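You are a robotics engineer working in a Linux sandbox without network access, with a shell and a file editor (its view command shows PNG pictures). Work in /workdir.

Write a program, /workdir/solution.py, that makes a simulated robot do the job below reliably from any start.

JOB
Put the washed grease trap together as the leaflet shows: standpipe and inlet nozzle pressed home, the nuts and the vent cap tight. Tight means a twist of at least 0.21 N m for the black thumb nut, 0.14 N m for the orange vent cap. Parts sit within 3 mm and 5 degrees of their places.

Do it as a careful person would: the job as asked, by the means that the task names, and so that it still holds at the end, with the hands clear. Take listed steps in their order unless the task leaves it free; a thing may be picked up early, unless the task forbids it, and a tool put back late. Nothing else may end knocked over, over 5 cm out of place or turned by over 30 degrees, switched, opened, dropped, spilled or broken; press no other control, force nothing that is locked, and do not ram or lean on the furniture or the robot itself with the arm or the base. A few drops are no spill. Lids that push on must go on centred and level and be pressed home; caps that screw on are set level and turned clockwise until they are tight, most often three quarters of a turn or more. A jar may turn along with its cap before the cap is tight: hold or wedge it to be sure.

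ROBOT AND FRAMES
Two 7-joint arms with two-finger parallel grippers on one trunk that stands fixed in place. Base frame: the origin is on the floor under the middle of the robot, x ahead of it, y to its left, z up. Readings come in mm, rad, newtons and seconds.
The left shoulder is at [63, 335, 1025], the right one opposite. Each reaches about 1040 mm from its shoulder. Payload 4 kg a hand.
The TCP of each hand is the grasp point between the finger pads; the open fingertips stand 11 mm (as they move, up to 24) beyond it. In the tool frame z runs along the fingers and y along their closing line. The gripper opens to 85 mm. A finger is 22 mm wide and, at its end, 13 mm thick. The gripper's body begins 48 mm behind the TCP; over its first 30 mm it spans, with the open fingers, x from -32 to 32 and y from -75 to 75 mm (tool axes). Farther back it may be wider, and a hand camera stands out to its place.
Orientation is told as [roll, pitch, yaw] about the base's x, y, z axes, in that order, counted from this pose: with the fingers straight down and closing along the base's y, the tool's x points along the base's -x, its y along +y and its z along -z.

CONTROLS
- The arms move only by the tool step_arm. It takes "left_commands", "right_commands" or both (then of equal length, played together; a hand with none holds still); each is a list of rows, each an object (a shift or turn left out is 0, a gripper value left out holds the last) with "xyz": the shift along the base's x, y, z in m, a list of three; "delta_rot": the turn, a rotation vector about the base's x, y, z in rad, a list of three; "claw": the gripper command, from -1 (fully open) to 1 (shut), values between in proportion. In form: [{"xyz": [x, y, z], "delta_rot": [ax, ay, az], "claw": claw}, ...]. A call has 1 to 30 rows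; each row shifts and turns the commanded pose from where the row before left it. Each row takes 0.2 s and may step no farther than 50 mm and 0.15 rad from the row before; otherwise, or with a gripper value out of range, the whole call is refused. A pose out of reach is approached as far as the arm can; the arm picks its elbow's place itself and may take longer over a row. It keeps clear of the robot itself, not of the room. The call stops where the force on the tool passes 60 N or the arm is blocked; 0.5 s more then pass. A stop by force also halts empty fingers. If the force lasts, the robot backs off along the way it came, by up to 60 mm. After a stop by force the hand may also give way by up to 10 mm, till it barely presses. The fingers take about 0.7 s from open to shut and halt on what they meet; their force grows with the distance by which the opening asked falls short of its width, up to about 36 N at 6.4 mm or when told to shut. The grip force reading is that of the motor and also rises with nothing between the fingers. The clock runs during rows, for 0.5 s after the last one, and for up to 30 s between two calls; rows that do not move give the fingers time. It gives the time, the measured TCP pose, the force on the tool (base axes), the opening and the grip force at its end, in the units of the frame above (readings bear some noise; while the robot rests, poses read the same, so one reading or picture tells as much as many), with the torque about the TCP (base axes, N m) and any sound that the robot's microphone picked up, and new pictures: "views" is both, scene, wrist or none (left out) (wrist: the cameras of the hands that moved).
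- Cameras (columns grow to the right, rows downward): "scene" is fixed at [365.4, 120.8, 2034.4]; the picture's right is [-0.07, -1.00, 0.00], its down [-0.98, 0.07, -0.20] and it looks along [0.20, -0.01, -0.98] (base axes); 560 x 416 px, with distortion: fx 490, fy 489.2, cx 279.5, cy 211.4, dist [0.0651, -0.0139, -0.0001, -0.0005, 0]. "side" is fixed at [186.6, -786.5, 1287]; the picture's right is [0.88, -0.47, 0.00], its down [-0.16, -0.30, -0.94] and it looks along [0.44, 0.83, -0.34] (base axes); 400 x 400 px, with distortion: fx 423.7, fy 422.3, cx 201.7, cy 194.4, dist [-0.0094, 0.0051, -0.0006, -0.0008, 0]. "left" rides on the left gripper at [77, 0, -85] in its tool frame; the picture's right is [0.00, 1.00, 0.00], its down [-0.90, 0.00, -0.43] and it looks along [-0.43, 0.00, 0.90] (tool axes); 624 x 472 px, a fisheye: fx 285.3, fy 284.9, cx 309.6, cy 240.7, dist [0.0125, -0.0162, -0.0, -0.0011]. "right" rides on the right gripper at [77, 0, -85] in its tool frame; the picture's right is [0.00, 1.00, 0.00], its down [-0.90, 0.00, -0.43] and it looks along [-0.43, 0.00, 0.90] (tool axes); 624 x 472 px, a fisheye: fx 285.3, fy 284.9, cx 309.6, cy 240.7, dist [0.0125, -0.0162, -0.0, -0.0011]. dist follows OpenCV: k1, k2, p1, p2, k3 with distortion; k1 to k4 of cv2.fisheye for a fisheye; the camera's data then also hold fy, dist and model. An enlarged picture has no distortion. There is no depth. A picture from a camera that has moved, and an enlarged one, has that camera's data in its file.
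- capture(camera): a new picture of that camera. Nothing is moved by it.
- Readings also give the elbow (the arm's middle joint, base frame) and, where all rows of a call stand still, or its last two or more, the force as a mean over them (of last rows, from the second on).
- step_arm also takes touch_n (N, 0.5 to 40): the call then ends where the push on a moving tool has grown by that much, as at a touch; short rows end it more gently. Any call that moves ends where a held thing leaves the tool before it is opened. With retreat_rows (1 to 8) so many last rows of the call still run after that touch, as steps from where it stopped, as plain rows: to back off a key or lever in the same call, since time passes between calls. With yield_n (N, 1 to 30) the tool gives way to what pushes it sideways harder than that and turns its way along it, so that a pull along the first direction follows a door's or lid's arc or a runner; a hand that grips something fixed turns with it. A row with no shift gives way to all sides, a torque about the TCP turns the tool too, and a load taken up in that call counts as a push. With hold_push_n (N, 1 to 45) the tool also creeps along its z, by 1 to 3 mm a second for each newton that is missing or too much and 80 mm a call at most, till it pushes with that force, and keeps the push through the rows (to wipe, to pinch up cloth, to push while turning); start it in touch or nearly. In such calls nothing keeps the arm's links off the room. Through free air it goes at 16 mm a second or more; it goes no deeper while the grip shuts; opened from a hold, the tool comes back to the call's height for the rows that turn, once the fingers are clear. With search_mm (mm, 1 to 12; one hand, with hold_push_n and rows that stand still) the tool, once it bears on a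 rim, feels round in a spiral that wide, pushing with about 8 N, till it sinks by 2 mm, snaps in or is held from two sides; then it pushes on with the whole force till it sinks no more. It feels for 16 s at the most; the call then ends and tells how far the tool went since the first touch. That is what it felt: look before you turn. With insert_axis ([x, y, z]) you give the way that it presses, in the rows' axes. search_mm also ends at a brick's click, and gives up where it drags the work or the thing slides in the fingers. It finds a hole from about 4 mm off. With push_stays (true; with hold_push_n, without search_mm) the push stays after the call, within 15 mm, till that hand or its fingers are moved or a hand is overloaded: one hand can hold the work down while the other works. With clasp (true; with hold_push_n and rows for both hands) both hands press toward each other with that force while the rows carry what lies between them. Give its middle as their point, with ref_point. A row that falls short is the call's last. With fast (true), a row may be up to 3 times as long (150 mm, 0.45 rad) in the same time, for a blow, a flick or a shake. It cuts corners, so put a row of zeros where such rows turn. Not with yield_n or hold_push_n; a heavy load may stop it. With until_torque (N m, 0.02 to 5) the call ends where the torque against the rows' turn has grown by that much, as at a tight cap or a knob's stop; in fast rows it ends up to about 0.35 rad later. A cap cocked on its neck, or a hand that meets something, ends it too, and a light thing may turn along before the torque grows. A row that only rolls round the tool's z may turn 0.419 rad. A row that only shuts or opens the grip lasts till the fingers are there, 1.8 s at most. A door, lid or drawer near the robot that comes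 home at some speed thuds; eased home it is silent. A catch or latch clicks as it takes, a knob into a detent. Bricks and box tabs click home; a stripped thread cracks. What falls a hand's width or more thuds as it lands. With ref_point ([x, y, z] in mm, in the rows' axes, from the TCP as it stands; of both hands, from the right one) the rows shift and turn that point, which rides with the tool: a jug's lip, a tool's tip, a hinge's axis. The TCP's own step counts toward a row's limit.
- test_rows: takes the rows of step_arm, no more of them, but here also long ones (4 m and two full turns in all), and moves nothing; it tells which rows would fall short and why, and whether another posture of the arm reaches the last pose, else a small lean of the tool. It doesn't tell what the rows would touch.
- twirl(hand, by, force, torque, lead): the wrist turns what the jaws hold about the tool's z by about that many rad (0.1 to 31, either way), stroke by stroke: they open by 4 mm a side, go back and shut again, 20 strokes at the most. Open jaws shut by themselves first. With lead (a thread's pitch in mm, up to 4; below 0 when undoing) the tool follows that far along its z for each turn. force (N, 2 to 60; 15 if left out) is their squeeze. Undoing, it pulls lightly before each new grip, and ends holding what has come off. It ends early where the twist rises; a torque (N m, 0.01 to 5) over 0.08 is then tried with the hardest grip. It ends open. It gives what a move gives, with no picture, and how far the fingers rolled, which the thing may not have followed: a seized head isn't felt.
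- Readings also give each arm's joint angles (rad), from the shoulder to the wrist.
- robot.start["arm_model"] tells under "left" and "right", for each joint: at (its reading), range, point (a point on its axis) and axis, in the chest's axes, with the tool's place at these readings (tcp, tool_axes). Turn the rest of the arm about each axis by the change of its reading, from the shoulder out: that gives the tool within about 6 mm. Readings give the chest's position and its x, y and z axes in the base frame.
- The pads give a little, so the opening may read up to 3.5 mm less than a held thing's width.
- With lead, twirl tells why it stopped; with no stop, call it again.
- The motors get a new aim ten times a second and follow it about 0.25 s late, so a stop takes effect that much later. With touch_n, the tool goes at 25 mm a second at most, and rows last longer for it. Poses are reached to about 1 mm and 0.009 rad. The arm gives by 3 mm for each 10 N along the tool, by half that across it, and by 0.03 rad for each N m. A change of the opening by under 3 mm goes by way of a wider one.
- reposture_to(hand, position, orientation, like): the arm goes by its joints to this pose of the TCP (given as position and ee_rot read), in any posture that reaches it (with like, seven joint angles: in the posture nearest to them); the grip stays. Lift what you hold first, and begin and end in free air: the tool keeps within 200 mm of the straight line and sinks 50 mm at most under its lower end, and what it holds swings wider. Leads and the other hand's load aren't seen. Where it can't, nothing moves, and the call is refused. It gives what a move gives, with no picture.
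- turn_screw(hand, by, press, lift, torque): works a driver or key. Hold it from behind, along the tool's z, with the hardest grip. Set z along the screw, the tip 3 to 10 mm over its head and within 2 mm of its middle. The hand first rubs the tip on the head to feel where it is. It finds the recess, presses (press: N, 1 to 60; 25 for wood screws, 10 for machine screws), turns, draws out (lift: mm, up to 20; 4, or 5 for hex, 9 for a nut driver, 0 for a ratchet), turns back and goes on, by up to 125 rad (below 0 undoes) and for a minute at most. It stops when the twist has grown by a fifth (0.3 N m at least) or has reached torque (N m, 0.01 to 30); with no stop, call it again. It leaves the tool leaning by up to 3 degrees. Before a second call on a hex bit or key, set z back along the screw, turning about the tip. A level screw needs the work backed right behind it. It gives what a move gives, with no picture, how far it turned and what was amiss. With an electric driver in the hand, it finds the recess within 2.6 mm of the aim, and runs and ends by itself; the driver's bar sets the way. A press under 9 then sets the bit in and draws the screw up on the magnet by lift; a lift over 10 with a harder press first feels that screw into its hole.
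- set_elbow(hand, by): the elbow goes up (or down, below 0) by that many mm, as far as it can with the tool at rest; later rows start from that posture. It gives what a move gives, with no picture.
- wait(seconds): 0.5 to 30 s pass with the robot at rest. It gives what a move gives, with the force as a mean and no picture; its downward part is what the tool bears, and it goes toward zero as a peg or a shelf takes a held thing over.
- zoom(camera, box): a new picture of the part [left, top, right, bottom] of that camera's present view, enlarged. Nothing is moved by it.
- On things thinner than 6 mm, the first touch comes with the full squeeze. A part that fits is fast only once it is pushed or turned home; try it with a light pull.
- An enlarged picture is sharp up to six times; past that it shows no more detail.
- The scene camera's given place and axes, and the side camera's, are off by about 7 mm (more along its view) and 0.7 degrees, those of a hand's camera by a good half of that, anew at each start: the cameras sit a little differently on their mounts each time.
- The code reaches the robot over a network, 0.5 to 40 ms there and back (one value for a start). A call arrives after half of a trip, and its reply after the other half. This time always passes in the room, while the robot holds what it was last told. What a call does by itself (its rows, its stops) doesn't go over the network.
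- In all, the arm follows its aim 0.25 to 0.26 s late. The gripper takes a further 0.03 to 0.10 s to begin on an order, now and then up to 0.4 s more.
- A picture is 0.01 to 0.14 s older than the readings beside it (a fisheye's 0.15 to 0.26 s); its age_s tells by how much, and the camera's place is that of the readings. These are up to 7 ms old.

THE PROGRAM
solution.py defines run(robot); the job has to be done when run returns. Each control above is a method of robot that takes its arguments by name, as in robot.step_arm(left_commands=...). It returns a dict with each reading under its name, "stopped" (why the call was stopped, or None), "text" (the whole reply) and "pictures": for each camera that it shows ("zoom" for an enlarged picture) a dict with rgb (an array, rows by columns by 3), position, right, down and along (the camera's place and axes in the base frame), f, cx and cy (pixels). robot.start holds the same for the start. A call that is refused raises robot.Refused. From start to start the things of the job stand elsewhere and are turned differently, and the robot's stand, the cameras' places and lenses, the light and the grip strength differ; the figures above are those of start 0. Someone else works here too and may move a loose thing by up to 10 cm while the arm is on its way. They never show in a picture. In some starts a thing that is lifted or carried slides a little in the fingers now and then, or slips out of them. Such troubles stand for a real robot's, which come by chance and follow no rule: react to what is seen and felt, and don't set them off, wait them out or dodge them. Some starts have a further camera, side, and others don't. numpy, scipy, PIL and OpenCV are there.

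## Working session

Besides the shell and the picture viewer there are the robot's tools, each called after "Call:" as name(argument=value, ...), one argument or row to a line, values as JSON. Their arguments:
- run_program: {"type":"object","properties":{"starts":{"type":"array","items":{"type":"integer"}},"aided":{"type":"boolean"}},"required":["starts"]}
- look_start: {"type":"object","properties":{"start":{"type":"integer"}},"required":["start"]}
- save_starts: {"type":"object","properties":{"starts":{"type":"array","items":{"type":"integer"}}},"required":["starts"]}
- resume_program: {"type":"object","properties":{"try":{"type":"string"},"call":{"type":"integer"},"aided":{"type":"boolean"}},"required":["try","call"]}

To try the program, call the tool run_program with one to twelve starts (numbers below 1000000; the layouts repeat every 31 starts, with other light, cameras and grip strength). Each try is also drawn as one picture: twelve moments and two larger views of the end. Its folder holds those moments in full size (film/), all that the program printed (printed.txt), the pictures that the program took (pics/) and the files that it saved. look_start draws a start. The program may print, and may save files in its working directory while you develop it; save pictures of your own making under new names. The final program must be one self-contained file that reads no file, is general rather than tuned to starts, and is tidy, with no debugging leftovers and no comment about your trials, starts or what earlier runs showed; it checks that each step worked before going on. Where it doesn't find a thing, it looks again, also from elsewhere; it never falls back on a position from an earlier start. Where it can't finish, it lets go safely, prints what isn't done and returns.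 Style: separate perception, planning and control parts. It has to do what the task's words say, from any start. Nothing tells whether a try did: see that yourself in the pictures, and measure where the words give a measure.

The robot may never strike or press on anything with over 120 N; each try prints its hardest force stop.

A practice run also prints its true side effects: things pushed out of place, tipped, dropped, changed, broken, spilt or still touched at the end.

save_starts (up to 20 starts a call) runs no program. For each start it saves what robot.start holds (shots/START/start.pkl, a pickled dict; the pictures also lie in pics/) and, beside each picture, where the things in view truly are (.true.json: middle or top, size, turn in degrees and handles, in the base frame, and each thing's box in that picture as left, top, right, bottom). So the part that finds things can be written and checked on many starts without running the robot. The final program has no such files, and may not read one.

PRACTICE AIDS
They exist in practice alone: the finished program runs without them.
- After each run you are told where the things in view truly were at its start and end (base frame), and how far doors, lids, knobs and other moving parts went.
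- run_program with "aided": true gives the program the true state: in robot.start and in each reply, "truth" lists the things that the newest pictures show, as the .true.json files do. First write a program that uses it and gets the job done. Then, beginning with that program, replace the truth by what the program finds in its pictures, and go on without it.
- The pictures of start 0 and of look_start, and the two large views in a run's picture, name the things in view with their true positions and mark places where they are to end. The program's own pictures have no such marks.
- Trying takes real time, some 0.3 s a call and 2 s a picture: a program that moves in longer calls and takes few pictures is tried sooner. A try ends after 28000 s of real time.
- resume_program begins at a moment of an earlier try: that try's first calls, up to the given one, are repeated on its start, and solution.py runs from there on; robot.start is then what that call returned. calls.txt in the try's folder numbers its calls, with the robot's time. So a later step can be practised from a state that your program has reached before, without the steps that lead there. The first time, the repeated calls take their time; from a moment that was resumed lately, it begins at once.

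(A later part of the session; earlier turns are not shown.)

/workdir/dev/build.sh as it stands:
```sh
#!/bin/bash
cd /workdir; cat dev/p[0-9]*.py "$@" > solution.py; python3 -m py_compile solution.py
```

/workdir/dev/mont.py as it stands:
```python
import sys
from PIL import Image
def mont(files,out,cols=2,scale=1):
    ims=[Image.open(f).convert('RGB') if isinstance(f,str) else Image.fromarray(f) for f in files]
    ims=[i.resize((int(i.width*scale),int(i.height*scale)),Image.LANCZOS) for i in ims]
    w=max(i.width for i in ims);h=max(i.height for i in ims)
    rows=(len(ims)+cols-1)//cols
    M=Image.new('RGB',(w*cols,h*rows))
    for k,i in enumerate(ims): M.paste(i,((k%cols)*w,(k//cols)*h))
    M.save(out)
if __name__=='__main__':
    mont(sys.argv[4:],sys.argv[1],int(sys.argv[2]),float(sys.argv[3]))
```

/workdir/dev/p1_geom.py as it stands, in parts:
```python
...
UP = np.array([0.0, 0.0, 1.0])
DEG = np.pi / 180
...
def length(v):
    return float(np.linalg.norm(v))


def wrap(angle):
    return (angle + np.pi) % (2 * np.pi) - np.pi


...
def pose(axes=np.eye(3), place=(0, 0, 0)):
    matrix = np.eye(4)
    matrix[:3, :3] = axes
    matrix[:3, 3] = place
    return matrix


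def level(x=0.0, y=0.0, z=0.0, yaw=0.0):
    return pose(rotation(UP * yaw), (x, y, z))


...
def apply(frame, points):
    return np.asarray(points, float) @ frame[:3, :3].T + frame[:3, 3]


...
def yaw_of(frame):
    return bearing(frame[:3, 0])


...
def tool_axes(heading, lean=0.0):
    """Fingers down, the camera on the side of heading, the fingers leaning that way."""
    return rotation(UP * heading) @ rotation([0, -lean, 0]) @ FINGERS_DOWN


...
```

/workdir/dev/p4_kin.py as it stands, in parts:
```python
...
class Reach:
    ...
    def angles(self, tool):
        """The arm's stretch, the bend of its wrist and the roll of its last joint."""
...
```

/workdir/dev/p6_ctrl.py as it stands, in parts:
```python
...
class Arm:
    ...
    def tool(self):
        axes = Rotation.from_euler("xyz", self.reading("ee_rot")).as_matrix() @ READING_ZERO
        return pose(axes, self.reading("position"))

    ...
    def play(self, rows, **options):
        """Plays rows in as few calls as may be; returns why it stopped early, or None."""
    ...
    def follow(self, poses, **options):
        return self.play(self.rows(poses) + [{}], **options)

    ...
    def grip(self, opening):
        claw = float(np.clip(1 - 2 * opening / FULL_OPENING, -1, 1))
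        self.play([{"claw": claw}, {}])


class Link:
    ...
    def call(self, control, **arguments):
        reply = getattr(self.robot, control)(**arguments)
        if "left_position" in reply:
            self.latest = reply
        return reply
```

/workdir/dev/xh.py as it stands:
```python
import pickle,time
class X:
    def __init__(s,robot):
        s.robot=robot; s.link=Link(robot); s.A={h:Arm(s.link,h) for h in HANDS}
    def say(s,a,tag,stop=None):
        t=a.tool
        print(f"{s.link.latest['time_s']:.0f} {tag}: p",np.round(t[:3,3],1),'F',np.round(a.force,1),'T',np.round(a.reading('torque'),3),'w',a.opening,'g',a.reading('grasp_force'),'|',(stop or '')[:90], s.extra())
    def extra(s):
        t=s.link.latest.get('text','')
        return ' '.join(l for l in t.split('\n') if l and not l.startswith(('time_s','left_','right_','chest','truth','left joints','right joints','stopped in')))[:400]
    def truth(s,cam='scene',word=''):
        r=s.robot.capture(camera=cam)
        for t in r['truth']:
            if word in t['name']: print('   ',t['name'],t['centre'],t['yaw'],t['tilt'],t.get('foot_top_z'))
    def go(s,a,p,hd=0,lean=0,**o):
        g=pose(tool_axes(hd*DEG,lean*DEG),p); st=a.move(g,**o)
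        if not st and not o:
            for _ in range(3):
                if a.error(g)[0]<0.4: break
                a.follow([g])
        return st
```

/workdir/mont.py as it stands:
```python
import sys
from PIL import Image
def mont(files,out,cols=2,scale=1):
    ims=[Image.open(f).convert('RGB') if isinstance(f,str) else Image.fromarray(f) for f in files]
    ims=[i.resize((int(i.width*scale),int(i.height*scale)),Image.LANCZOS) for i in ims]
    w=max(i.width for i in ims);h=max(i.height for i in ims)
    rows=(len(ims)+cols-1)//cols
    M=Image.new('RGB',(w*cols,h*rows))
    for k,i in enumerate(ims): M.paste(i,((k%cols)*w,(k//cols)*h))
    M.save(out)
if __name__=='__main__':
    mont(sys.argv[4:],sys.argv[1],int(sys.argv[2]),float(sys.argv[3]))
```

```bash
cd /workdir; ls runs/008_start15/pics | head -30; python3 mont.py v/a.png 3 0.9 runs/008_start15/pics/*zoom*.png
cat > dev/x3.py <<'E'
def run(robot):
    x=X(robot); R=x.A['right']; L=x.A['left']
    T=level(575,-30,840,-90*DEG)
    R.grip(65)
    x.go(R,(650,-453,1100),0,0); x.go(R,(650,-453,960),0,0)
    st=x.go(R,(650,-453,896-25+17),touch_n=8); x.say(R,'down',st)
    R.grip(0); x.say(R,'grip')
    x.go(R,(650,-453,1090),step=25); x.truth('right','bell')
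    p=apply(T,[87,0,0])
    x.go(R,(p[0],p[1],1090),80,0); x.go(R,(p[0],p[1],1020),90,0); x.say(R,'over'); x.truth('right','bell')
    robot.zoom(camera='right',box=[156,85,468,397])
    st=x.go(R,(p[0],p[1],900),90,0,touch_n=4); x.say(R,'in',st); x.truth('right','bell')
    R.grip(54); x.say(R,'open'); x.go(R,(p[0],p[1],1100),90,0); x.truth('right','bell')
    robot.zoom(camera='right',box=[156,85,468,397])
    R.grip(35)
    x.go(R,(732,-300,1100),0,0); x.go(R,(732,-300,1000),70,12); x.say(R,'hov')
    print(R.reach.angles(pose(tool_axes(90*DEG,0),(732,-300,914))))
    x.go(R,(732,-300,1000),90,0); x.say(R,'hov')
    st=x.go(R,(732,-300,907-15+23),90,0,touch_n=8); x.say(R,'down',st)
    R.grip(0); x.say(R,'grip')
    x.go(R,(732,-300,1000),90,0,step=25); x.truth('right','basket')
    robot.zoom(camera='right',box=[100,30,520,450])
    x.go(R,(650,-300,1090),90,0,step=25)
    p=apply(T,[-85,0,0])
    x.go(R,(p[0],p[1],1090),0,0); x.go(R,(p[0],p[1],1060),0,0); x.say(R,'over'); x.truth('right','basket')
    robot.zoom(camera='right',box=[100,30,520,450])
    st=x.go(R,(p[0],p[1],940),0,0,touch_n=5); x.say(R,'in',st); x.truth('right','basket')
    R.grip(30); x.go(R,(p[0],p[1],1100),0,0); x.truth('right','basket')
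    robot.zoom(camera='right',box=[100,30,520,450])
    x.go(R,(450,-400,1150),0,10)
E
dev/build.sh dev/xh.py dev/x3.py; tail -1 runs/008_start15/calls.txt
```

```text
104_right.json
104_right.png
114_right.json
114_right.png
129_right.json
129_right.png
130_zoom.json
130_zoom.png
137_right.json
137_right.png
145_right.json
145_right.png
146_zoom.json
146_zoom.png
152_right.json
152_right.png
153_zoom.json
153_zoom.png
126 178.2 s zoom
```

View /workdir/v/a.png

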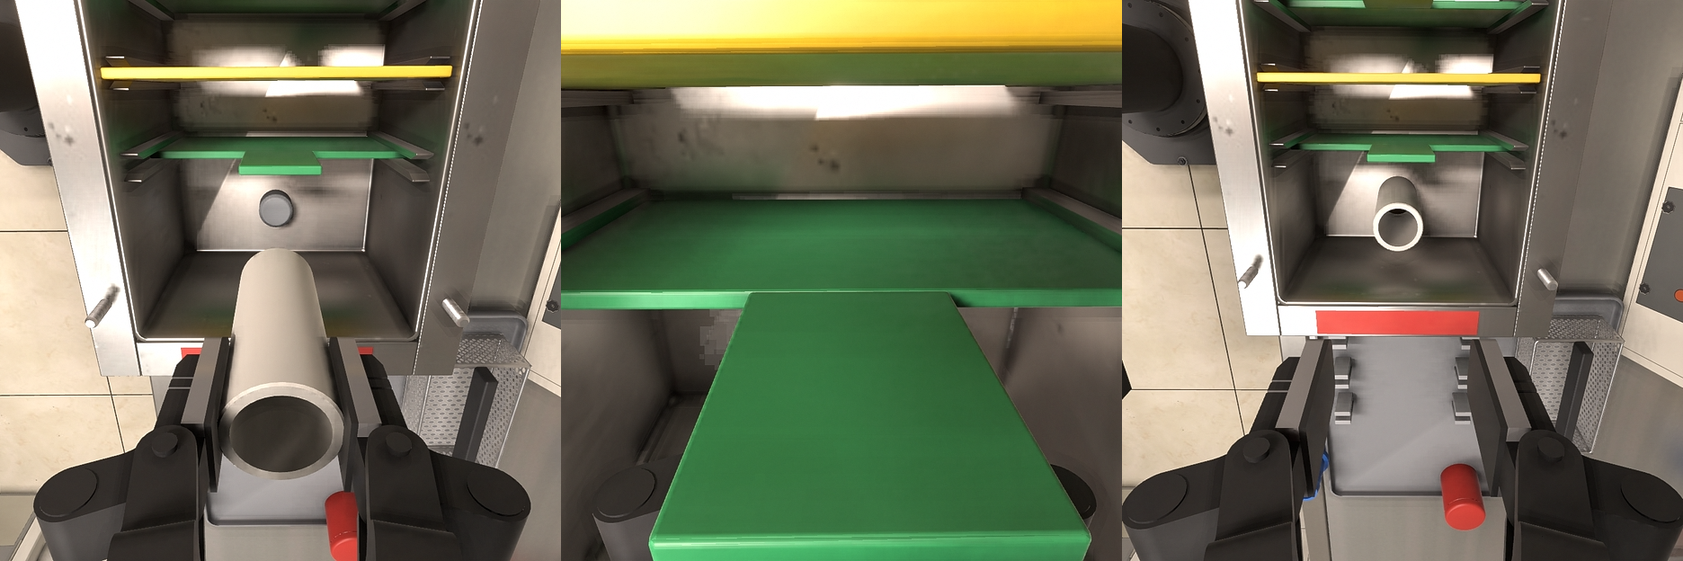

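Call:
resume_program(
  try="008_start15",
  call=126,
  aided=true,
)

```text
start 15: the program ran to its end; ended at 266 s after 71 calls; force stops 0; side effects: none; picture: runs/009_start15/film.png
truly, at the start (base frame, mm): steel grease trap tank middle [575.0, -30.0, 912.0], turned -90.0 degrees; green baffle middle [582.0, -243.0, 901.0], turned -90.0 degrees; yellow baffle middle [582.0, -333.0, 901.0], turned -90.0 degrees; green baffle middle [582.0, -288.0, 901.0], turned -90.0 degrees; red siphon bell middle [650.0, -454.0, 870.0], turned -95.0 degrees; steel strainer basket middle [732.0, -300.0, 875.0], turned 0.0 degrees; grey trap lid middle [710.0, 315.0, 859.0], turned -90.0 degrees; white standpipe middle [714.0, -418.0, 888.0], turned 160.0 degrees; black thumb nut middle [553.0, 227.0, 852.0], turned 86.0 degrees; black thumb nut middle [472.0, 355.0, 848.0], turned -142.0 degrees; black thumb nut middle [559.0, 334.0, 852.0], turned 49.0 degrees; black thumb nut middle [571.0, 411.0, 852.0], turned -71.0 degrees; blue inlet nozzle middle [480.0, -414.0, 867.0], turned 72.0 degrees; orange vent cap middle [496.0, 521.0, 849.0], turned 43.0 degrees; blue draining tray middle [652.0, 315.0, 846.0], turned -90.0 degrees; grey draining tray middle [642.0, -345.0, 857.0], turned -90.0 degrees
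truly, at the end (base frame, mm): steel grease trap tank middle [575.0, -30.0, 912.0], turned -90.0 degrees; green baffle middle [574.0, 3.0, 904.0], turned -90.0 degrees; yellow baffle middle [575.0, -34.0, 904.0], turned -90.0 degrees; green baffle middle [576.0, -72.0, 904.0], turned -90.0 degrees; red siphon bell middle [574.0, -117.0, 916.0], turned -6.0 degrees; steel strainer basket middle [574.0, 55.0, 926.0], turned -90.0 degrees; grey trap lid middle [710.0, 315.0, 859.0], turned -90.0 degrees; white standpipe middle [575.0, -118.0, 891.0], turned -106.0 degrees; black thumb nut middle [553.0, 227.0, 852.0], turned 86.0 degrees; black thumb nut middle [472.0, 355.0, 848.0], turned -142.0 degrees; black thumb nut middle [559.0, 334.0, 852.0], turned 49.0 degrees; black thumb nut middle [571.0, 411.0, 852.0], turned -71.0 degrees; blue inlet nozzle middle [480.0, -414.0, 867.0], turned 72.0 degrees; orange vent cap middle [496.0, 521.0, 849.0], turned 43.0 degrees; grey draining tray middle [642.0, -345.0, 857.0], turned -90.0 degrees; blue draining tray middle [652.0, 315.0, 846.0], turned -90.0 degrees
194 down: p [ 648.2 -453.4  886.5] F [-0.8  0.2  0. ] T [0.01 0.02 0.03] w 64.7 g 0.0 |  
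195 grip: p [ 648.1 -453.2  886.5] F [-0.8  0.8  0.1] T [ 0.   -0.03 -0.01] w 43.5 g 23.2 |  
    red siphon bell [654.0, -453.0, 1075.0] -96.0 1 [1048.0, 1101.0]
207 over: p [ 574.9 -116.4 1020.6] F [-1.2 -0.9  0.2] T [ 0.01  0.04 -0.02] w 43.5 g 23.9 |  
    red siphon bell [575.0, -115.0, 1004.0] -6.0 0 [978.0, 1030.0]
212 in: p [ 574.3 -118.2  932.8] F [ 0.8 -0.6  0.8] T [0.01 0.04 0.  ] w 43.5 g 23.7 | stopped in row 4 (right hand): the force on the tool changed by as much as was asked; the  
    red siphon bell [574.0, -117.0, 916.0] -6.0 0 [890.0, 942.0]
213 open: p [ 574.3 -118.2  932.7] F [-0.6  0.1  0.5] T [0.03 0.01 0.  ] w 54.1 g 0.0 |  
    red siphon bell [574.0, -117.0, 916.0] -6.0 0 [890.0, 942.0]
225 hov: p [ 732.3 -300.1  999.8] F [ 0.3 -0.3 -0.6] T [ 0.   -0.04  0.01] w 34.9 g 0.1 |  
(702.1949322324884, 1.5082652572883481, -1.5180571737156214)
230 hov: p [ 731.6 -300.2 1000.3] F [-0.4  0.4  1. ] T [-0.01 -0.04  0.02] w 34.9 g 0.1 |  
234 down: p [ 731.  -298.4  915.5] F [0.6 0.  0.5] T [ 0.03 -0.02 -0.04] w 34.9 g 0.0 |  
235 grip: p [ 730.9 -298.   915.5] F [-0.3 -0.8 -0.3] T [0.01 0.02 0.  ] w 10.2 g 24.2 |  
    steel strainer basket [733.0, -302.0, 959.0] 0.0 0 [927.0, 991.0]
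248 over: p [ 574.2   55.1 1060.3] F [-0.1 -1.  -0.7] T [ 0.01  0.02 -0.02] w 10.2 g 24.1 |  
    steel strainer basket [573.0, 55.0, 1020.0] -90.0 1 [988.0, 1053.0]
253 in: p [575.3  54.6 966.5] F [-0.2  0.3 -0.1] T [ 0.01 -0.04 -0.01] w 10.2 g 23.4 | stopped in row 4 (right hand): the force on the tool changed by as much as was asked; the  
    steel strainer basket [574.0, 55.0, 926.0] -90.0 0 [895.0, 958.0]
    steel strainer basket [574.0, 55.0, 926.0] -90.0 0 [895.0, 958.0]
```

```bash
cd /workdir; cat > dev/x3.py <<'E'
def run(robot):
    x=X(robot); R=x.A['right']; L=x.A['left']
    T=level(575,-30,840,-90*DEG)
    L.grip(40)
    x.go(L,(650,315,1050),-70,0); x.go(L,(710,315,960),-90,0)
    st=x.go(L,(710,315,875-19+23),-90,0,touch_n=8); x.say(L,'down',st)
    L.grip(0); x.say(L,'grip')
    x.go(L,(710,315,1000),-90,0,step=25); x.truth('left','trap lid'); x.say(L,'lift')
    x.go(L,(680,315,1060),-90,0,step=25)
    x.go(L,(575,-30,1060),-90,0); x.go(L,(575,-30,1030),-90,0); x.say(L,'over'); x.truth('left','trap lid')
    robot.capture(camera='left')
    st=x.go(L,(575,-30,985),-90,0,touch_n=5); x.say(L,'in',st); x.truth('left','trap lid')
    L.grip(45); x.go(L,(575,-30,1100),-90,0); x.truth('left','trap lid')
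    x.go(L,(553,227,1100),0,0); x.go(L,(553,227,930),0,0); L.grip(48)
    st=x.go(L,(553,227,861-11+21),0,0,touch_n=8); x.say(L,'down',st)
    L.grip(0); x.say(L,'grip')
    x.go(L,(553,227,1060),0,0,step=25); x.truth('left','nut')
    p=apply(T,[-105,-84,0])
    x.go(L,(p[0],p[1],1060),-20,0); x.go(L,(p[0],p[1],1022),-20,0); x.say(L,'over'); x.truth('left','nut')
    robot.zoom(camera='left',box=[210,180,410,380])
    st=x.go(L,(p[0],p[1],990),-20,0,touch_n=3); x.say(L,'in',st); x.truth('left','nut')
    robot.zoom(camera='left',box=[210,180,410,380])
E
dev/build.sh dev/xh.py dev/x3.py; tail -1 runs/009_start15/calls.txt
```

```text
197 265.9 s step_arm
```

Call:
resume_program(
  try="009_start15",
  call=197,
  aided=true,
)

```text
start 15: the program ran to its end; ended at 330 s after 57 calls; force stops 0; side effects: trap nut1 is still touched; picture: runs/010_start15/film.png
truly, at the start (base frame, mm): steel grease trap tank middle [575.0, -30.0, 912.0], turned -90.0 degrees; green baffle middle [582.0, -243.0, 901.0], turned -90.0 degrees; yellow baffle middle [582.0, -333.0, 901.0], turned -90.0 degrees; green baffle middle [582.0, -288.0, 901.0], turned -90.0 degrees; red siphon bell middle [650.0, -454.0, 870.0], turned -95.0 degrees; steel strainer basket middle [732.0, -300.0, 875.0], turned 0.0 degrees; grey trap lid middle [710.0, 315.0, 859.0], turned -90.0 degrees; white standpipe middle [714.0, -418.0, 888.0], turned 160.0 degrees; black thumb nut middle [553.0, 227.0, 852.0], turned 86.0 degrees; black thumb nut middle [472.0, 355.0, 848.0], turned -142.0 degrees; black thumb nut middle [559.0, 334.0, 852.0], turned 49.0 degrees; black thumb nut middle [571.0, 411.0, 852.0], turned -71.0 degrees; blue inlet nozzle middle [480.0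, -414.0, 867.0], turned 72.0 degrees; orange vent cap middle [496.0, 521.0, 849.0], turned 43.0 degrees; blue draining tray middle [652.0, 315.0, 846.0], turned -90.0 degrees; grey draining tray middle [642.0, -345.0, 857.0], turned -90.0 degrees
truly, at the end (base frame, mm): steel grease trap tank middle [575.0, -30.0, 912.0], turned -90.0 degrees; green baffle middle [574.0, 3.0, 904.0], turned -90.0 degrees; yellow baffle middle [575.0, -34.0, 904.0], turned -90.0 degrees; green baffle middle [576.0, -72.0, 904.0], turned -90.0 degrees; red siphon bell middle [574.0, -117.0, 916.0], turned -6.0 degrees; steel strainer basket middle [574.0, 55.0, 926.0], turned -90.0 degrees; grey trap lid middle [575.0, -29.0, 981.0], turned -90.0 degrees; white standpipe middle [575.0, -118.0, 891.0], turned -106.0 degrees; black thumb nut middle [492.0, 75.0, 984.0], turned 65.0 degrees; black thumb nut middle [472.0, 355.0, 848.0], turned -142.0 degrees; black thumb nut middle [559.0, 334.0, 852.0], turned 49.0 degrees; black thumb nut middle [571.0, 411.0, 852.0], turned -71.0 degrees; blue inlet nozzle middle [480.0, -414.0, 867.0], turned 72.0 degrees; orange vent cap middle [496.0, 521.0, 849.0], turned 43.0 degrees; blue draining tray middle [652.0, 315.0, 846.0], turned -90.0 degrees; grey draining tray middle [642.0, -345.0, 857.0], turned -90.0 degrees
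280 down: p [707.6 313.7 879.3] F [-0.2  0.3 -0.1] T [ 0.    0.03 -0.02] w 40.3 g 0.1 |  
282 grip: p [707.3 313.7 879.2] F [-0.4  0.1  1.1] T [ 0.11 -0.07  0.06] w 16.0 g 24.3 |  
    grey trap lid [710.0, 319.0, 980.0] -90.0 0 [963.0, 997.0]
284 lift: p [710.2 317.1 999.7] F [ 0.1  0.  -3. ] T [-0.02 -0.03  0.01] w 16.0 g 23.8 |  
294 over: p [ 575.4  -30.8 1029.9] F [-0.1  0.1 -3. ] T [0.   0.02 0.  ] w 16.0 g 23.2 |  
    grey trap lid [575.0, -29.0, 1010.0] -90.0 1 [992.0, 1028.0]
296 in: p [ 575.1  -30.4 1000.1] F [ 0.9 -1.1 -1.3] T [0.14 0.12 0.01] w 16.0 g 23.4 | stopped in row 2 (left hand): the force on the tool changed by as much as was asked; the c 
    grey trap lid [575.0, -29.0, 981.0] -90.0 0 [965.0, 996.0]
    grey trap lid [575.0, -29.0, 981.0] -90.0 0 [965.0, 996.0]
317 down: p [553.2 226.8 871.8] F [0.1 0.4 0. ] T [0.01 0.01 0.03] w 48.7 g 0.0 |  
318 grip: p [553.3 226.9 871.9] F [ 0.  -0.8  0.3] T [ 0.02  0.04 -0.01] w 29.7 g 24.1 |  
    black thumb nut [551.0, 227.0, 1042.0] 85.0 1 [1033.0, 1051.0]
    black thumb nut [472.0, 355.0, 848.0] -142.0 0 [840.0, 857.0]
    black thumb nut [559.0, 334.0, 852.0] 49.0 0 [844.0, 861.0]
    black thumb nut [571.0, 411.0, 852.0] -71.0 0 [844.0, 861.0]
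329 over: p [ 490.8   75.4 1021.4] F [ 0.3 -0.5 -0.3] T [-0.02  0.01 -0.01] w 29.7 g 23.9 |  
    black thumb nut [490.0, 76.0, 1002.0] 65.0 1 [994.0, 1011.0]
    black thumb nut [472.0, 355.0, 848.0] -142.0 0 [840.0, 857.0]
    black thumb nut [559.0, 334.0, 852.0] 49.0 0 [844.0, 861.0]
    black thumb nut [571.0, 411.0, 852.0] -71.0 0 [844.0, 861.0]
330 in: p [ 491.8   75.  1003.8] F [ 0.  -0.9 -0.3] T [ 0.01 -0.05  0.01] w 29.7 g 23.9 | stopped in row 1 (left hand): the force on the tool changed by as much as was asked; the c 
    black thumb nut [492.0, 75.0, 984.0] 65.0 0 [976.0, 993.0]
    black thumb nut [472.0, 355.0, 848.0] -142.0 0 [840.0, 857.0]
    black thumb nut [559.0, 334.0, 852.0] 49.0 0 [844.0, 861.0]
    black thumb nut [571.0, 411.0, 852.0] -71.0 0 [844.0, 861.0]
```

```bash
cd /workdir; f=$(ls runs/010_start15/pics/*zoom*.png | tail -2); l=$(ls runs/010_start15/pics/*left.png | sed -n 3p); python3 mont.py v/a.png 3 0.9 $l $f
cat > dev/x3.py <<'E'
def run(robot):
    x=X(robot); R=x.A['right']; L=x.A['left']
    def nut():
        r=robot.capture(camera='left')
        for t in r['truth']:
            if 'nut' in t['name'] and t['centre'][2]>950: print('   ',t['centre'],t['yaw'],t['tilt'],t['foot_top_z'])
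    L.play([{}]*4,hold_push_n=3); x.say(L,'push'); nut()
    for k in range(4):
        for i in range(3):
            st=L.play([{'delta_rot':[0,0,-0.13]}]*4,hold_push_n=3,until_torque=0.3); x.say(L,'turn',st); nut()
            if st: break
        if st: break
        L.grip(40); t=L.tool; L.play([{'delta_rot':[0,0,0.39]}]*4+[{}]); L.grip(0); x.say(L,'regrip'); nut()
    L.play([{}]*3); x.say(L,'rest')
E
dev/build.sh dev/xh.py dev/x3.py; tail -1 runs/010_start15/calls.txt
```

```text
254 330.5 s zoom
```

View /workdir/v/a.png

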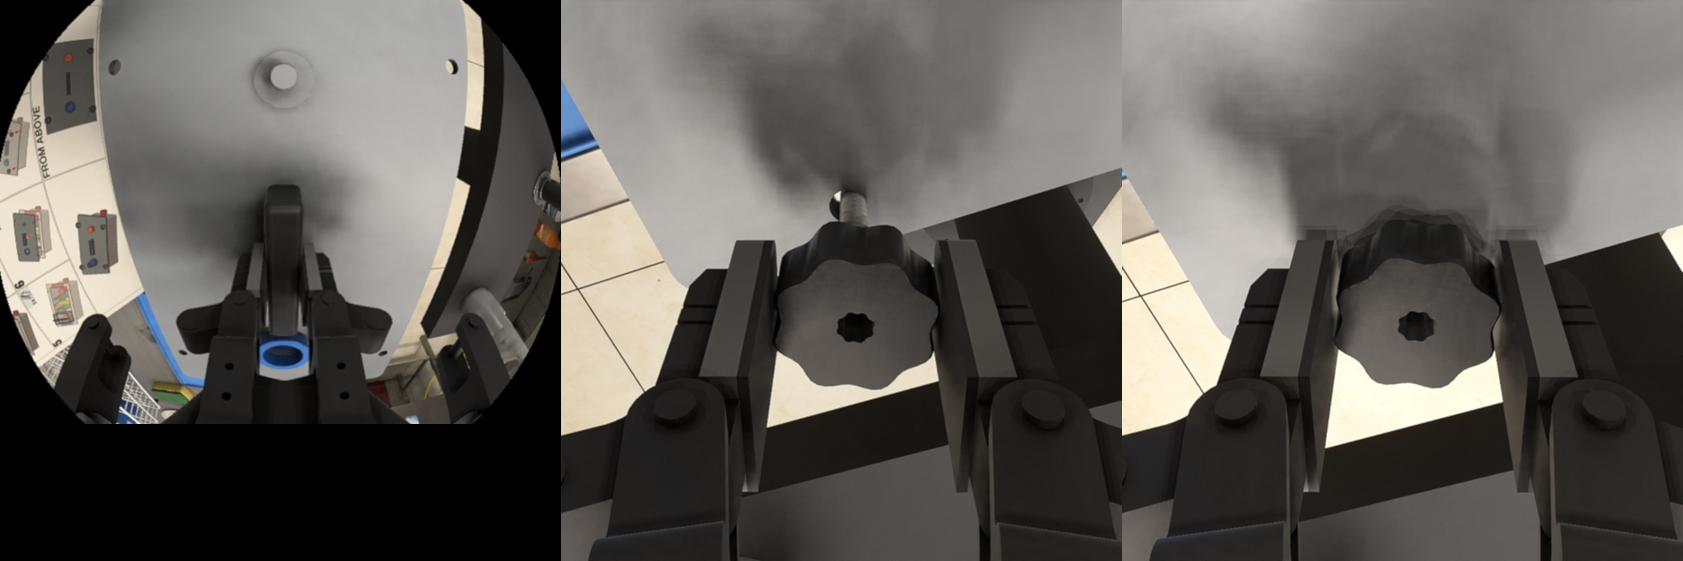

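Call:
resume_program(
  try="010_start15",
  call=254,
  aided=true,
)

```text
start 15: the program ran to its end; ended at 367 s after 43 calls; force stops 0; side effects: trap nut1 is still touched; picture: runs/011_start15/film.png
truly, at the start (base frame, mm): steel grease trap tank middle [575.0, -30.0, 912.0], turned -90.0 degrees; green baffle middle [582.0, -243.0, 901.0], turned -90.0 degrees; yellow baffle middle [582.0, -333.0, 901.0], turned -90.0 degrees; green baffle middle [582.0, -288.0, 901.0], turned -90.0 degrees; red siphon bell middle [650.0, -454.0, 870.0], turned -95.0 degrees; steel strainer basket middle [732.0, -300.0, 875.0], turned 0.0 degrees; grey trap lid middle [710.0, 315.0, 859.0], turned -90.0 degrees; white standpipe middle [714.0, -418.0, 888.0], turned 160.0 degrees; black thumb nut middle [553.0, 227.0, 852.0], turned 86.0 degrees; black thumb nut middle [472.0, 355.0, 848.0], turned -142.0 degrees; black thumb nut middle [559.0, 334.0, 852.0], turned 49.0 degrees; black thumb nut middle [571.0, 411.0, 852.0], turned -71.0 degrees; blue inlet nozzle middle [480.0, -414.0, 867.0], turned 72.0 degrees; orange vent cap middle [496.0, 521.0, 849.0], turned 43.0 degrees; blue draining tray middle [652.0, 315.0, 846.0], turned -90.0 degrees; grey draining tray middle [642.0, -345.0, 857.0], turned -90.0 degrees
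truly, at the end (base frame, mm): steel grease trap tank middle [575.0, -30.0, 912.0], turned -90.0 degrees; green baffle middle [574.0, 3.0, 904.0], turned -90.0 degrees; yellow baffle middle [575.0, -34.0, 904.0], turned -90.0 degrees; green baffle middle [576.0, -72.0, 904.0], turned -90.0 degrees; red siphon bell middle [574.0, -117.0, 916.0], turned -6.0 degrees; steel strainer basket middle [574.0, 55.0, 926.0], turned -90.0 degrees; grey trap lid middle [575.0, -29.0, 981.0], turned -90.0 degrees; black thumb nut middle [492.0, 75.0, 983.0], turned 66.0 degrees; black thumb nut middle [472.0, 355.0, 848.0], turned -142.0 degrees; black thumb nut middle [559.0, 334.0, 852.0], turned 49.0 degrees; black thumb nut middle [571.0, 411.0, 852.0], turned -71.0 degrees; blue inlet nozzle middle [480.0, -414.0, 867.0], turned 72.0 degrees; orange vent cap middle [496.0, 521.0, 849.0], turned 43.0 degrees; blue draining tray middle [652.0, 315.0, 846.0], turned -90.0 degrees; grey draining tray middle [642.0, -345.0, 857.0], turned -90.0 degrees; grease trap leaflet middle [883.0, -60.0, 973.0], turned -90.0 degrees
332 push: p [ 492.1   74.8 1003.7] F [ 2.4 -2.4  4.3] T [ 0.08 -0.02  0.06] w 29.6 g 24.3 |  
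    [492.0, 75.0, 984.0] 65.0 0 [976.0, 993.0]
333 turn: p [ 492.    74.7 1003.6] F [ 2.2 -1.2  3.3] T [-0.06 -0.04  0.05] w 29.6 g 24.0 |  
    [492.0, 75.0, 984.0] 34.0 0 [976.0, 993.0]
334 turn: p [ 491.9   74.7 1003.5] F [ 2.  -1.5  2.5] T [-0.07 -0.14  0.04] w 29.6 g 23.9 |  
    [492.0, 75.0, 984.0] 5.0 0 [976.0, 993.0]
336 turn: p [ 491.7   74.7 1003.3] F [ 0.2 -0.5  2.7] T [ 0.02 -0.01  0.01] w 29.6 g 24.1 |  
    [492.0, 75.0, 984.0] -25.0 0 [976.0, 993.0]
340 regrip: p [ 491.7   75.1 1001.7] F [ 0.8 -0.2 -0.3] T [-0.02  0.02 -0.01] w 29.6 g 24.2 |  
    [492.0, 75.0, 984.0] -25.0 0 [976.0, 993.0]
341 turn: p [ 491.7   75.1 1001.6] F [-1.  -0.2  3.7] T [0.04 0.   0.01] w 29.6 g 23.9 |  
    [492.0, 75.0, 984.0] -55.0 0 [976.0, 993.0]
342 turn: p [ 491.7   75.1 1001.5] F [-1.5 -0.4  4. ] T [0.03 0.07 0.04] w 29.6 g 24.2 |  
    [492.0, 75.0, 984.0] -85.0 0 [976.0, 993.0]
344 turn: p [ 491.7   75.1 1001.4] F [-1.3  0.3  1.6] T [ 0.01  0.01 -0.03] w 29.6 g 23.5 |  
    [492.0, 75.0, 984.0] -115.0 0 [975.0, 992.0]
348 regrip: p [ 491.9   75.1 1000.2] F [-0.1 -2.8 -0.8] T [-0.05  0.    0.  ] w 29.7 g 23.5 |  
    [492.0, 75.0, 984.0] -115.0 0 [975.0, 992.0]
349 turn: p [ 491.8   75.  1000.1] F [-3.1 -2.8  3.3] T [0.03 0.02 0.08] w 29.7 g 23.7 |  
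    [492.0, 75.0, 984.0] -145.0 0 [975.0, 992.0]
351 turn: p [ 491.7   74.9 1000. ] F [-3.  -3.2  2.1] T [-0.08 -0.01  0.01] w 29.7 g 23.7 |  
    [492.0, 75.0, 984.0] -175.0 0 [975.0, 992.0]
352 turn: p [ 491.5   75.  1000. ] F [-2.4 -1.9  3.8] T [-0.03  0.04  0.01] w 29.7 g 24.2 |  
    [492.0, 75.0, 984.0] 155.0 0 [975.0, 992.0]
357 regrip: p [492.   75.1 999.1] F [-0.4 -1.1  0.8] T [-0.07  0.02  0.04] w 29.3 g 23.8 |  
    [492.0, 75.0, 984.0] 155.0 0 [975.0, 992.0]
358 turn: p [491.9  74.9 999. ] F [-1.  -1.2  2.3] T [-0.01 -0.02  0.06] w 29.3 g 24.0 |  
    [492.0, 75.0, 984.0] 126.0 0 [975.0, 992.0]
359 turn: p [491.8  74.6 998.6] F [-1.8 -1.4  1.7] T [0.01 0.   0.04] w 29.3 g 23.8 |  
    [492.0, 75.0, 984.0] 96.0 0 [975.0, 992.0]
361 turn: p [491.5  74.7 998.6] F [-1.8 -1.5  3.4] T [0.04 0.02 0.03] w 29.3 g 24.1 |  
    [492.0, 75.0, 983.0] 66.0 0 [975.0, 992.0]
366 regrip: p [492.8  74.7 997.3] F [ 2.5 -1.6  1.1] T [-0.11  0.04  0.  ] w 29.6 g 23.8 |  
    [492.0, 75.0, 983.0] 66.0 0 [975.0, 992.0]
367 rest: p [492.8  74.7 997.3] F [ 2.1 -2.2  0.1] T [-0.09  0.01  0.04] w 29.6 g 24.1 |
```

```bash
cd /workdir; cat > dev/x3.py <<'E'
def run(robot):
    x=X(robot); R=x.A['right']; L=x.A['left']
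    def nut():
        r=robot.capture(camera='left')
        for t in r['truth']:
            if 'nut' in t['name'] and t['centre'][2]>950: print('   ',t['centre'],t['yaw'],t['tilt'],t['foot_top_z'],[k for k in t])
    L.grip(40); x.go(L,(491.8,75,1002),-20,0)
    for k in range(6):
        r=x.link.call('twirl',hand='left',by=6.28,force=25,torque=0.3,lead=1.0); x.say(L,'twirl',r['stopped']); nut()
        print([k for k in r if k not in robot.start])
        if 'twist' in r['text'] and k>0 and 'rose' in r['text']: break
E
dev/build.sh dev/xh.py dev/x3.py; tail -1 runs/011_start15/calls.txt
```

```text
297 366.8 s step_arm
```

Call:
resume_program(
  try="011_start15",
  call=297,
  aided=true,
)

```text
start 15: the program ran to its end; ended at 548 s after 17 calls; force stops 0; side effects: none; picture: runs/012_start15/film.png
truly, at the start (base frame, mm): steel grease trap tank middle [575.0, -30.0, 912.0], turned -90.0 degrees; green baffle middle [582.0, -243.0, 901.0], turned -90.0 degrees; yellow baffle middle [582.0, -333.0, 901.0], turned -90.0 degrees; green baffle middle [582.0, -288.0, 901.0], turned -90.0 degrees; red siphon bell middle [650.0, -454.0, 870.0], turned -95.0 degrees; steel strainer basket middle [732.0, -300.0, 875.0], turned 0.0 degrees; grey trap lid middle [710.0, 315.0, 859.0], turned -90.0 degrees; white standpipe middle [714.0, -418.0, 888.0], turned 160.0 degrees; black thumb nut middle [553.0, 227.0, 852.0], turned 86.0 degrees; black thumb nut middle [472.0, 355.0, 848.0], turned -142.0 degrees; black thumb nut middle [559.0, 334.0, 852.0], turned 49.0 degrees; black thumb nut middle [571.0, 411.0, 852.0], turned -71.0 degrees; blue inlet nozzle middle [480.0, -414.0, 867.0], turned 72.0 degrees; orange vent cap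 middle [496.0, 521.0, 849.0], turned 43.0 degrees; blue draining tray middle [652.0, 315.0, 846.0], turned -90.0 degrees; grey draining tray middle [642.0, -345.0, 857.0], turned -90.0 degrees
truly, at the end (base frame, mm): steel grease trap tank middle [577.0, -30.0, 912.0], turned -91.0 degrees; steel strainer basket middle [577.0, 55.0, 926.0], turned -91.0 degrees; grey trap lid middle [577.0, -28.0, 980.0], turned -91.0 degrees; black thumb nut middle [495.0, 77.0, 978.0], turned 38.0 degrees; black thumb nut middle [472.0, 355.0, 848.0], turned -142.0 degrees; black thumb nut middle [559.0, 334.0, 852.0], turned 49.0 degrees; black thumb nut middle [571.0, 411.0, 852.0], turned -71.0 degrees; blue inlet nozzle middle [480.0, -414.0, 867.0], turned 72.0 degrees; orange vent cap middle [496.0, 521.0, 849.0], turned 43.0 degrees; blue draining tray middle [652.0, 315.0, 846.0], turned -90.0 degrees; grey draining tray middle [642.0, -345.0, 857.0], turned -90.0 degrees; grease trap leaflet middle [883.0, -60.0, 973.0], turned -90.0 degrees
405 twirl: p [494.2  76.9 999.2] F [-0.2  0.3 -0.3] T [0.03 0.01 0.  ] w 45.2 g 0.0 |  fingers rolled: 6.283 strokes: 4
    [495.0, 77.0, 983.0] 86.0 0 [974.0, 991.0] ['name', 'centre', 'size', 'yaw', 'tilt', 'foot_top_z']
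['fingers rolled', 'strokes']
438 twirl: p [495.3  76.6 997.7] F [ 0.1 -0.2  0.3] T [-0.02 -0.03 -0.03] w 44.1 g 0.0 |  fingers rolled: 6.283 strokes: 4
    [495.0, 77.0, 982.0] 86.0 0 [973.0, 990.0] ['name', 'centre', 'size', 'yaw', 'tilt', 'foot_top_z']
['fingers rolled', 'strokes']
461 twirl: p [494.9  76.7 996.7] F [0.6 0.5 0.2] T [-0.02  0.01  0.01] w 44.1 g 0.1 |  fingers rolled: 6.283 strokes: 3
    [495.0, 77.0, 981.0] 85.0 0 [972.0, 989.0] ['name', 'centre', 'size', 'yaw', 'tilt', 'foot_top_z']
['fingers rolled', 'strokes']
493 twirl: p [495.5  76.  995.5] F [ 1.  -0.4  0.3] T [0.   0.   0.01] w 44.1 g 0.1 |  fingers rolled: 6.283 strokes: 3
    [495.0, 77.0, 980.0] 84.0 0 [971.0, 988.0] ['name', 'centre', 'size', 'yaw', 'tilt', 'foot_top_z']
['fingers rolled', 'strokes']
525 twirl: p [494.8  76.3 994.5] F [ 0.1  0.2 -0.5] T [ 0.    0.01 -0.01] w 44.1 g 0.0 |  fingers rolled: 6.283 strokes: 3
    [495.0, 77.0, 979.0] 85.0 0 [970.0, 987.0] ['name', 'centre', 'size', 'yaw', 'tilt', 'foot_top_z']
['fingers rolled', 'strokes']
548 twirl: p [494.9  76.5 994.8] F [-0.6  0.5 -0.4] T [ 0.04  0.   -0.01] w 44.1 g 0.0 | the twist at the wrist rose to the torque asked for fingers rolled: 0.75 strokes: 3 stopped: the twist at the wrist rose to the torque asked for
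    [495.0, 77.0, 978.0] 38.0 0 [970.0, 987.0] ['name', 'centre', 'size', 'yaw', 'tilt', 'foot_top_z']
['fingers rolled', 'strokes']
```

```bash
cd /workdir; cat > dev/x3.py <<'E'
def run(robot):
    x=X(robot); R=x.A['right']; L=x.A['left']
    def nut():
        r=robot.capture(camera='left')
        for t in r['truth']:
            if ('nut' in t['name'] and t['centre'][2]>950) or 'tank' in t['name']: print('   ',t['centre'],t['yaw'],t['tilt'],t['foot_top_z'],end='')
        print()
    L.grip(0); x.say(L,'grip'); print(yaw_of(L.tool)/DEG)
    for k in range(14):
        st=L.play([{'delta_rot':[0,0,-0.04]},{},{},{}]); x.say(L,'yaw %.1f'%(yaw_of(L.tool)/DEG),st)
        if k%3==2: nut()
    L.grip(44); nut()
E
dev/build.sh dev/xh.py dev/x3.py; tail -1 runs/012_start15/calls.txt
```

```text
314 547.9 s capture
```

Call:
resume_program(
  try="012_start15",
  call=314,
  aided=true,
)

```text
start 15: the program ran to its end; ended at 569 s after 21 calls; force stops 0; side effects: none; picture: runs/013_start15/film.png
truly, at the start (base frame, mm): steel grease trap tank middle [575.0, -30.0, 912.0], turned -90.0 degrees; green baffle middle [582.0, -243.0, 901.0], turned -90.0 degrees; yellow baffle middle [582.0, -333.0, 901.0], turned -90.0 degrees; green baffle middle [582.0, -288.0, 901.0], turned -90.0 degrees; red siphon bell middle [650.0, -454.0, 870.0], turned -95.0 degrees; steel strainer basket middle [732.0, -300.0, 875.0], turned 0.0 degrees; grey trap lid middle [710.0, 315.0, 859.0], turned -90.0 degrees; white standpipe middle [714.0, -418.0, 888.0], turned 160.0 degrees; black thumb nut middle [553.0, 227.0, 852.0], turned 86.0 degrees; black thumb nut middle [472.0, 355.0, 848.0], turned -142.0 degrees; black thumb nut middle [559.0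, 334.0, 852.0], turned 49.0 degrees; black thumb nut middle [571.0, 411.0, 852.0], turned -71.0 degrees; blue inlet nozzle middle [480.0, -414.0, 867.0], turned 72.0 degrees; orange vent cap middle [496.0, 521.0, 849.0], turned 43.0 degrees; blue draining tray middle [652.0, 315.0, 846.0], turned -90.0 degrees; grey draining tray middle [642.0, -345.0, 857.0], turned -90.0 degrees
truly, at the end (base frame, mm): steel grease trap tank middle [577.0, -30.0, 912.0], turned -91.0 degrees; steel strainer basket middle [577.0, 55.0, 926.0], turned -91.0 degrees; grey trap lid middle [577.0, -28.0, 980.0], turned -91.0 degrees; black thumb nut middle [495.0, 77.0, 978.0], turned 30.0 degrees; black thumb nut middle [472.0, 355.0, 848.0], turned -142.0 degrees; black thumb nut middle [559.0, 334.0, 852.0], turned 49.0 degrees; black thumb nut middle [571.0, 411.0, 852.0], turned -71.0 degrees; blue inlet nozzle middle [480.0, -414.0, 867.0], turned 72.0 degrees; orange vent cap middle [496.0, 521.0, 849.0], turned 43.0 degrees; blue draining tray middle [652.0, 315.0, 846.0], turned -90.0 degrees; grey draining tray middle [642.0, -345.0, 857.0], turned -90.0 degrees; grease trap leaflet middle [883.0, -60.0, 973.0], turned -90.0 degrees
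549 grip: p [495.3  76.2 994.7] F [-0.1  0.2  0.8] T [ 0.07  0.21 -0.07] w 28.8 g 24.1 |  
-66.38246922555776
551 yaw -68.3: p [495.2  76.3 994.7] F [-0.5 -0.3 -0.3] T [-0.06  0.2   0.28] w 29.2 g 23.8 |  
552 yaw -70.5: p [495.2  76.3 994.7] F [0.4 0.1 0.7] T [-0.04  0.29  0.18] w 29.2 g 24.1 |  
553 yaw -72.7: p [495.2  76.3 994.7] F [-1.2  0.3  1.4] T [ 0.   -0.04  0.05] w 29.2 g 24.2 |  
    [577.0, -30.0, 912.0] -91.0 0 [840.0, 984.0]    [495.0, 77.0, 978.0] 35.0 0 [970.0, 987.0]
554 yaw -75.1: p [495.2  76.4 994.7] F [ 0.4 -0.3 -0.3] T [0.01 0.22 0.31] w 29.2 g 23.7 |  
556 yaw -77.3: p [495.2  76.3 994.6] F [0.  0.1 1.1] T [-0.05  0.12  0.22] w 29.2 g 23.7 |  
557 yaw -79.7: p [495.2  76.3 994.6] F [-0.2  0.3  1.1] T [-0.03  0.02  0.17] w 29.7 g 23.8 |  
    [577.0, -30.0, 912.0] -91.0 0 [840.0, 984.0]    [495.0, 77.0, 978.0] 31.0 0 [970.0, 987.0]
558 yaw -81.9: p [495.2  76.3 994.6] F [0.4 0.6 0.8] T [-0.01  0.19  0.2 ] w 29.7 g 24.0 |  
560 yaw -84.2: p [495.2  76.2 994.5] F [-0.1 -1.   0.7] T [-0.05 -0.22  0.16] w 29.7 g 24.0 |  
561 yaw -86.6: p [494.8  76.9 994.5] F [ 2.7 -1.8 -0.3] T [-0.08  0.01  0.17] w 30.3 g 23.2 |  
    [577.0, -30.0, 912.0] -91.0 0 [840.0, 984.0]    [495.0, 77.0, 978.0] 31.0 0 [970.0, 987.0]
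562 yaw -89.1: p [494.8  77.1 994.4] F [1.3 2.8 1.6] T [0.02 0.01 0.16] w 30.3 g 23.9 |  
564 yaw -91.2: p [494.8  76.6 994.4] F [3.7 0.7 1. ] T [-0.04  0.16  0.11] w 30.3 g 23.6 |  
565 yaw -93.8: p [494.8  76.5 994.4] F [ 1.6 -0.9  0.7] T [-0.06  0.05  0.13] w 29.7 g 24.0 |  
    [577.0, -30.0, 912.0] -91.0 0 [840.0, 984.0]    [495.0, 77.0, 978.0] 30.0 0 [970.0, 987.0]
566 yaw -96.2: p [494.8  76.8 994.4] F [ 0.5 -0.6  0.2] T [-0.02 -0.17  0.02] w 29.7 g 23.5 |  
568 yaw -98.2: p [494.8  76.8 994.4] F [ 0.1 -0.8  0.5] T [ 0.05 -0.08  0.11] w 29.7 g 23.4 |  
    [577.0, -30.0, 912.0] -91.0 0 [840.0, 984.0]    [495.0, 77.0, 978.0] 30.0 0 [970.0, 987.0]
```

```bash
cd /workdir; cat > dev/x3.py <<'E'
def run(robot):
    x=X(robot); R=x.A['right']; L=x.A['left']
    def see(w):
        r=robot.capture(camera='left')
        for t in r['truth']:
            if (w in t['name'] and t['centre'][2]>950 and length(np.array(t['centre'])-L.tool[:3,3])<60) or 'tank' in t['name']: print('   ',t['centre'],t['yaw'],t['tilt'],t['foot_top_z'],end='')
        print()
    T=level(577,-30,840,-91*DEG)
    x.go(L,(495,76,1070),-60,0); x.go(L,(496,521,1070),0,0); L.grip(48); x.go(L,(496,521,920),0,0)
    st=x.go(L,(496,521,859-13+21),0,0,touch_n=8); x.say(L,'down',st)
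    L.grip(0); x.say(L,'grip')
    x.go(L,(496,521,1070),0,0,step=25)
    p=apply(T,[87,0,0])
    x.go(L,(p[0],p[1],1070),-60,0); x.go(L,(p[0],p[1],1025),-60,0); x.say(L,'over'); see('cap')
    robot.zoom(camera='left',box=[210,180,410,380])
    st=x.go(L,(p[0],p[1],990),-60,0,touch_n=3); x.say(L,'in',st); see('cap')
    L.play([{}]*4,hold_push_n=3); x.say(L,'push'); see('cap')
    home=L.tool
    for k in range(9):
        st=L.play([{'delta_rot':[0,0,-0.4]}]*(5 if k==0 else 10)+[{}],until_torque=0.1); x.say(L,'turn',st); see('cap')
        if st: break
        L.grip(40); L.play([{'delta_rot':[0,0,0.4]}]*10+[{}]); 
        L.follow([pose(L.tool[:3,:3],home[:3,3]-UP*0.6*(k+1))])
        L.grip(0); x.say(L,'regrip')
    for tq in (0.1,0.1,0.15,0.2,0.25,0.3):
        L.grip(40); L.play([{'delta_rot':[0,0,0.2]}]+[{}]); L.grip(0); x.say(L,'regrip'); y0=yaw_of(L.tool)
        st=L.play([{'delta_rot':[0,0,-0.03]}]*25,until_torque=tq); x.say(L,f'tq {tq} by {wrap(yaw_of(L.tool)-y0)/DEG:.1f}',st); see('cap')
    L.grip(44)
E
dev/build.sh dev/xh.py dev/x3.py; tail -1 runs/013_start15/calls.txt
```

```text
335 568.8 s capture
```

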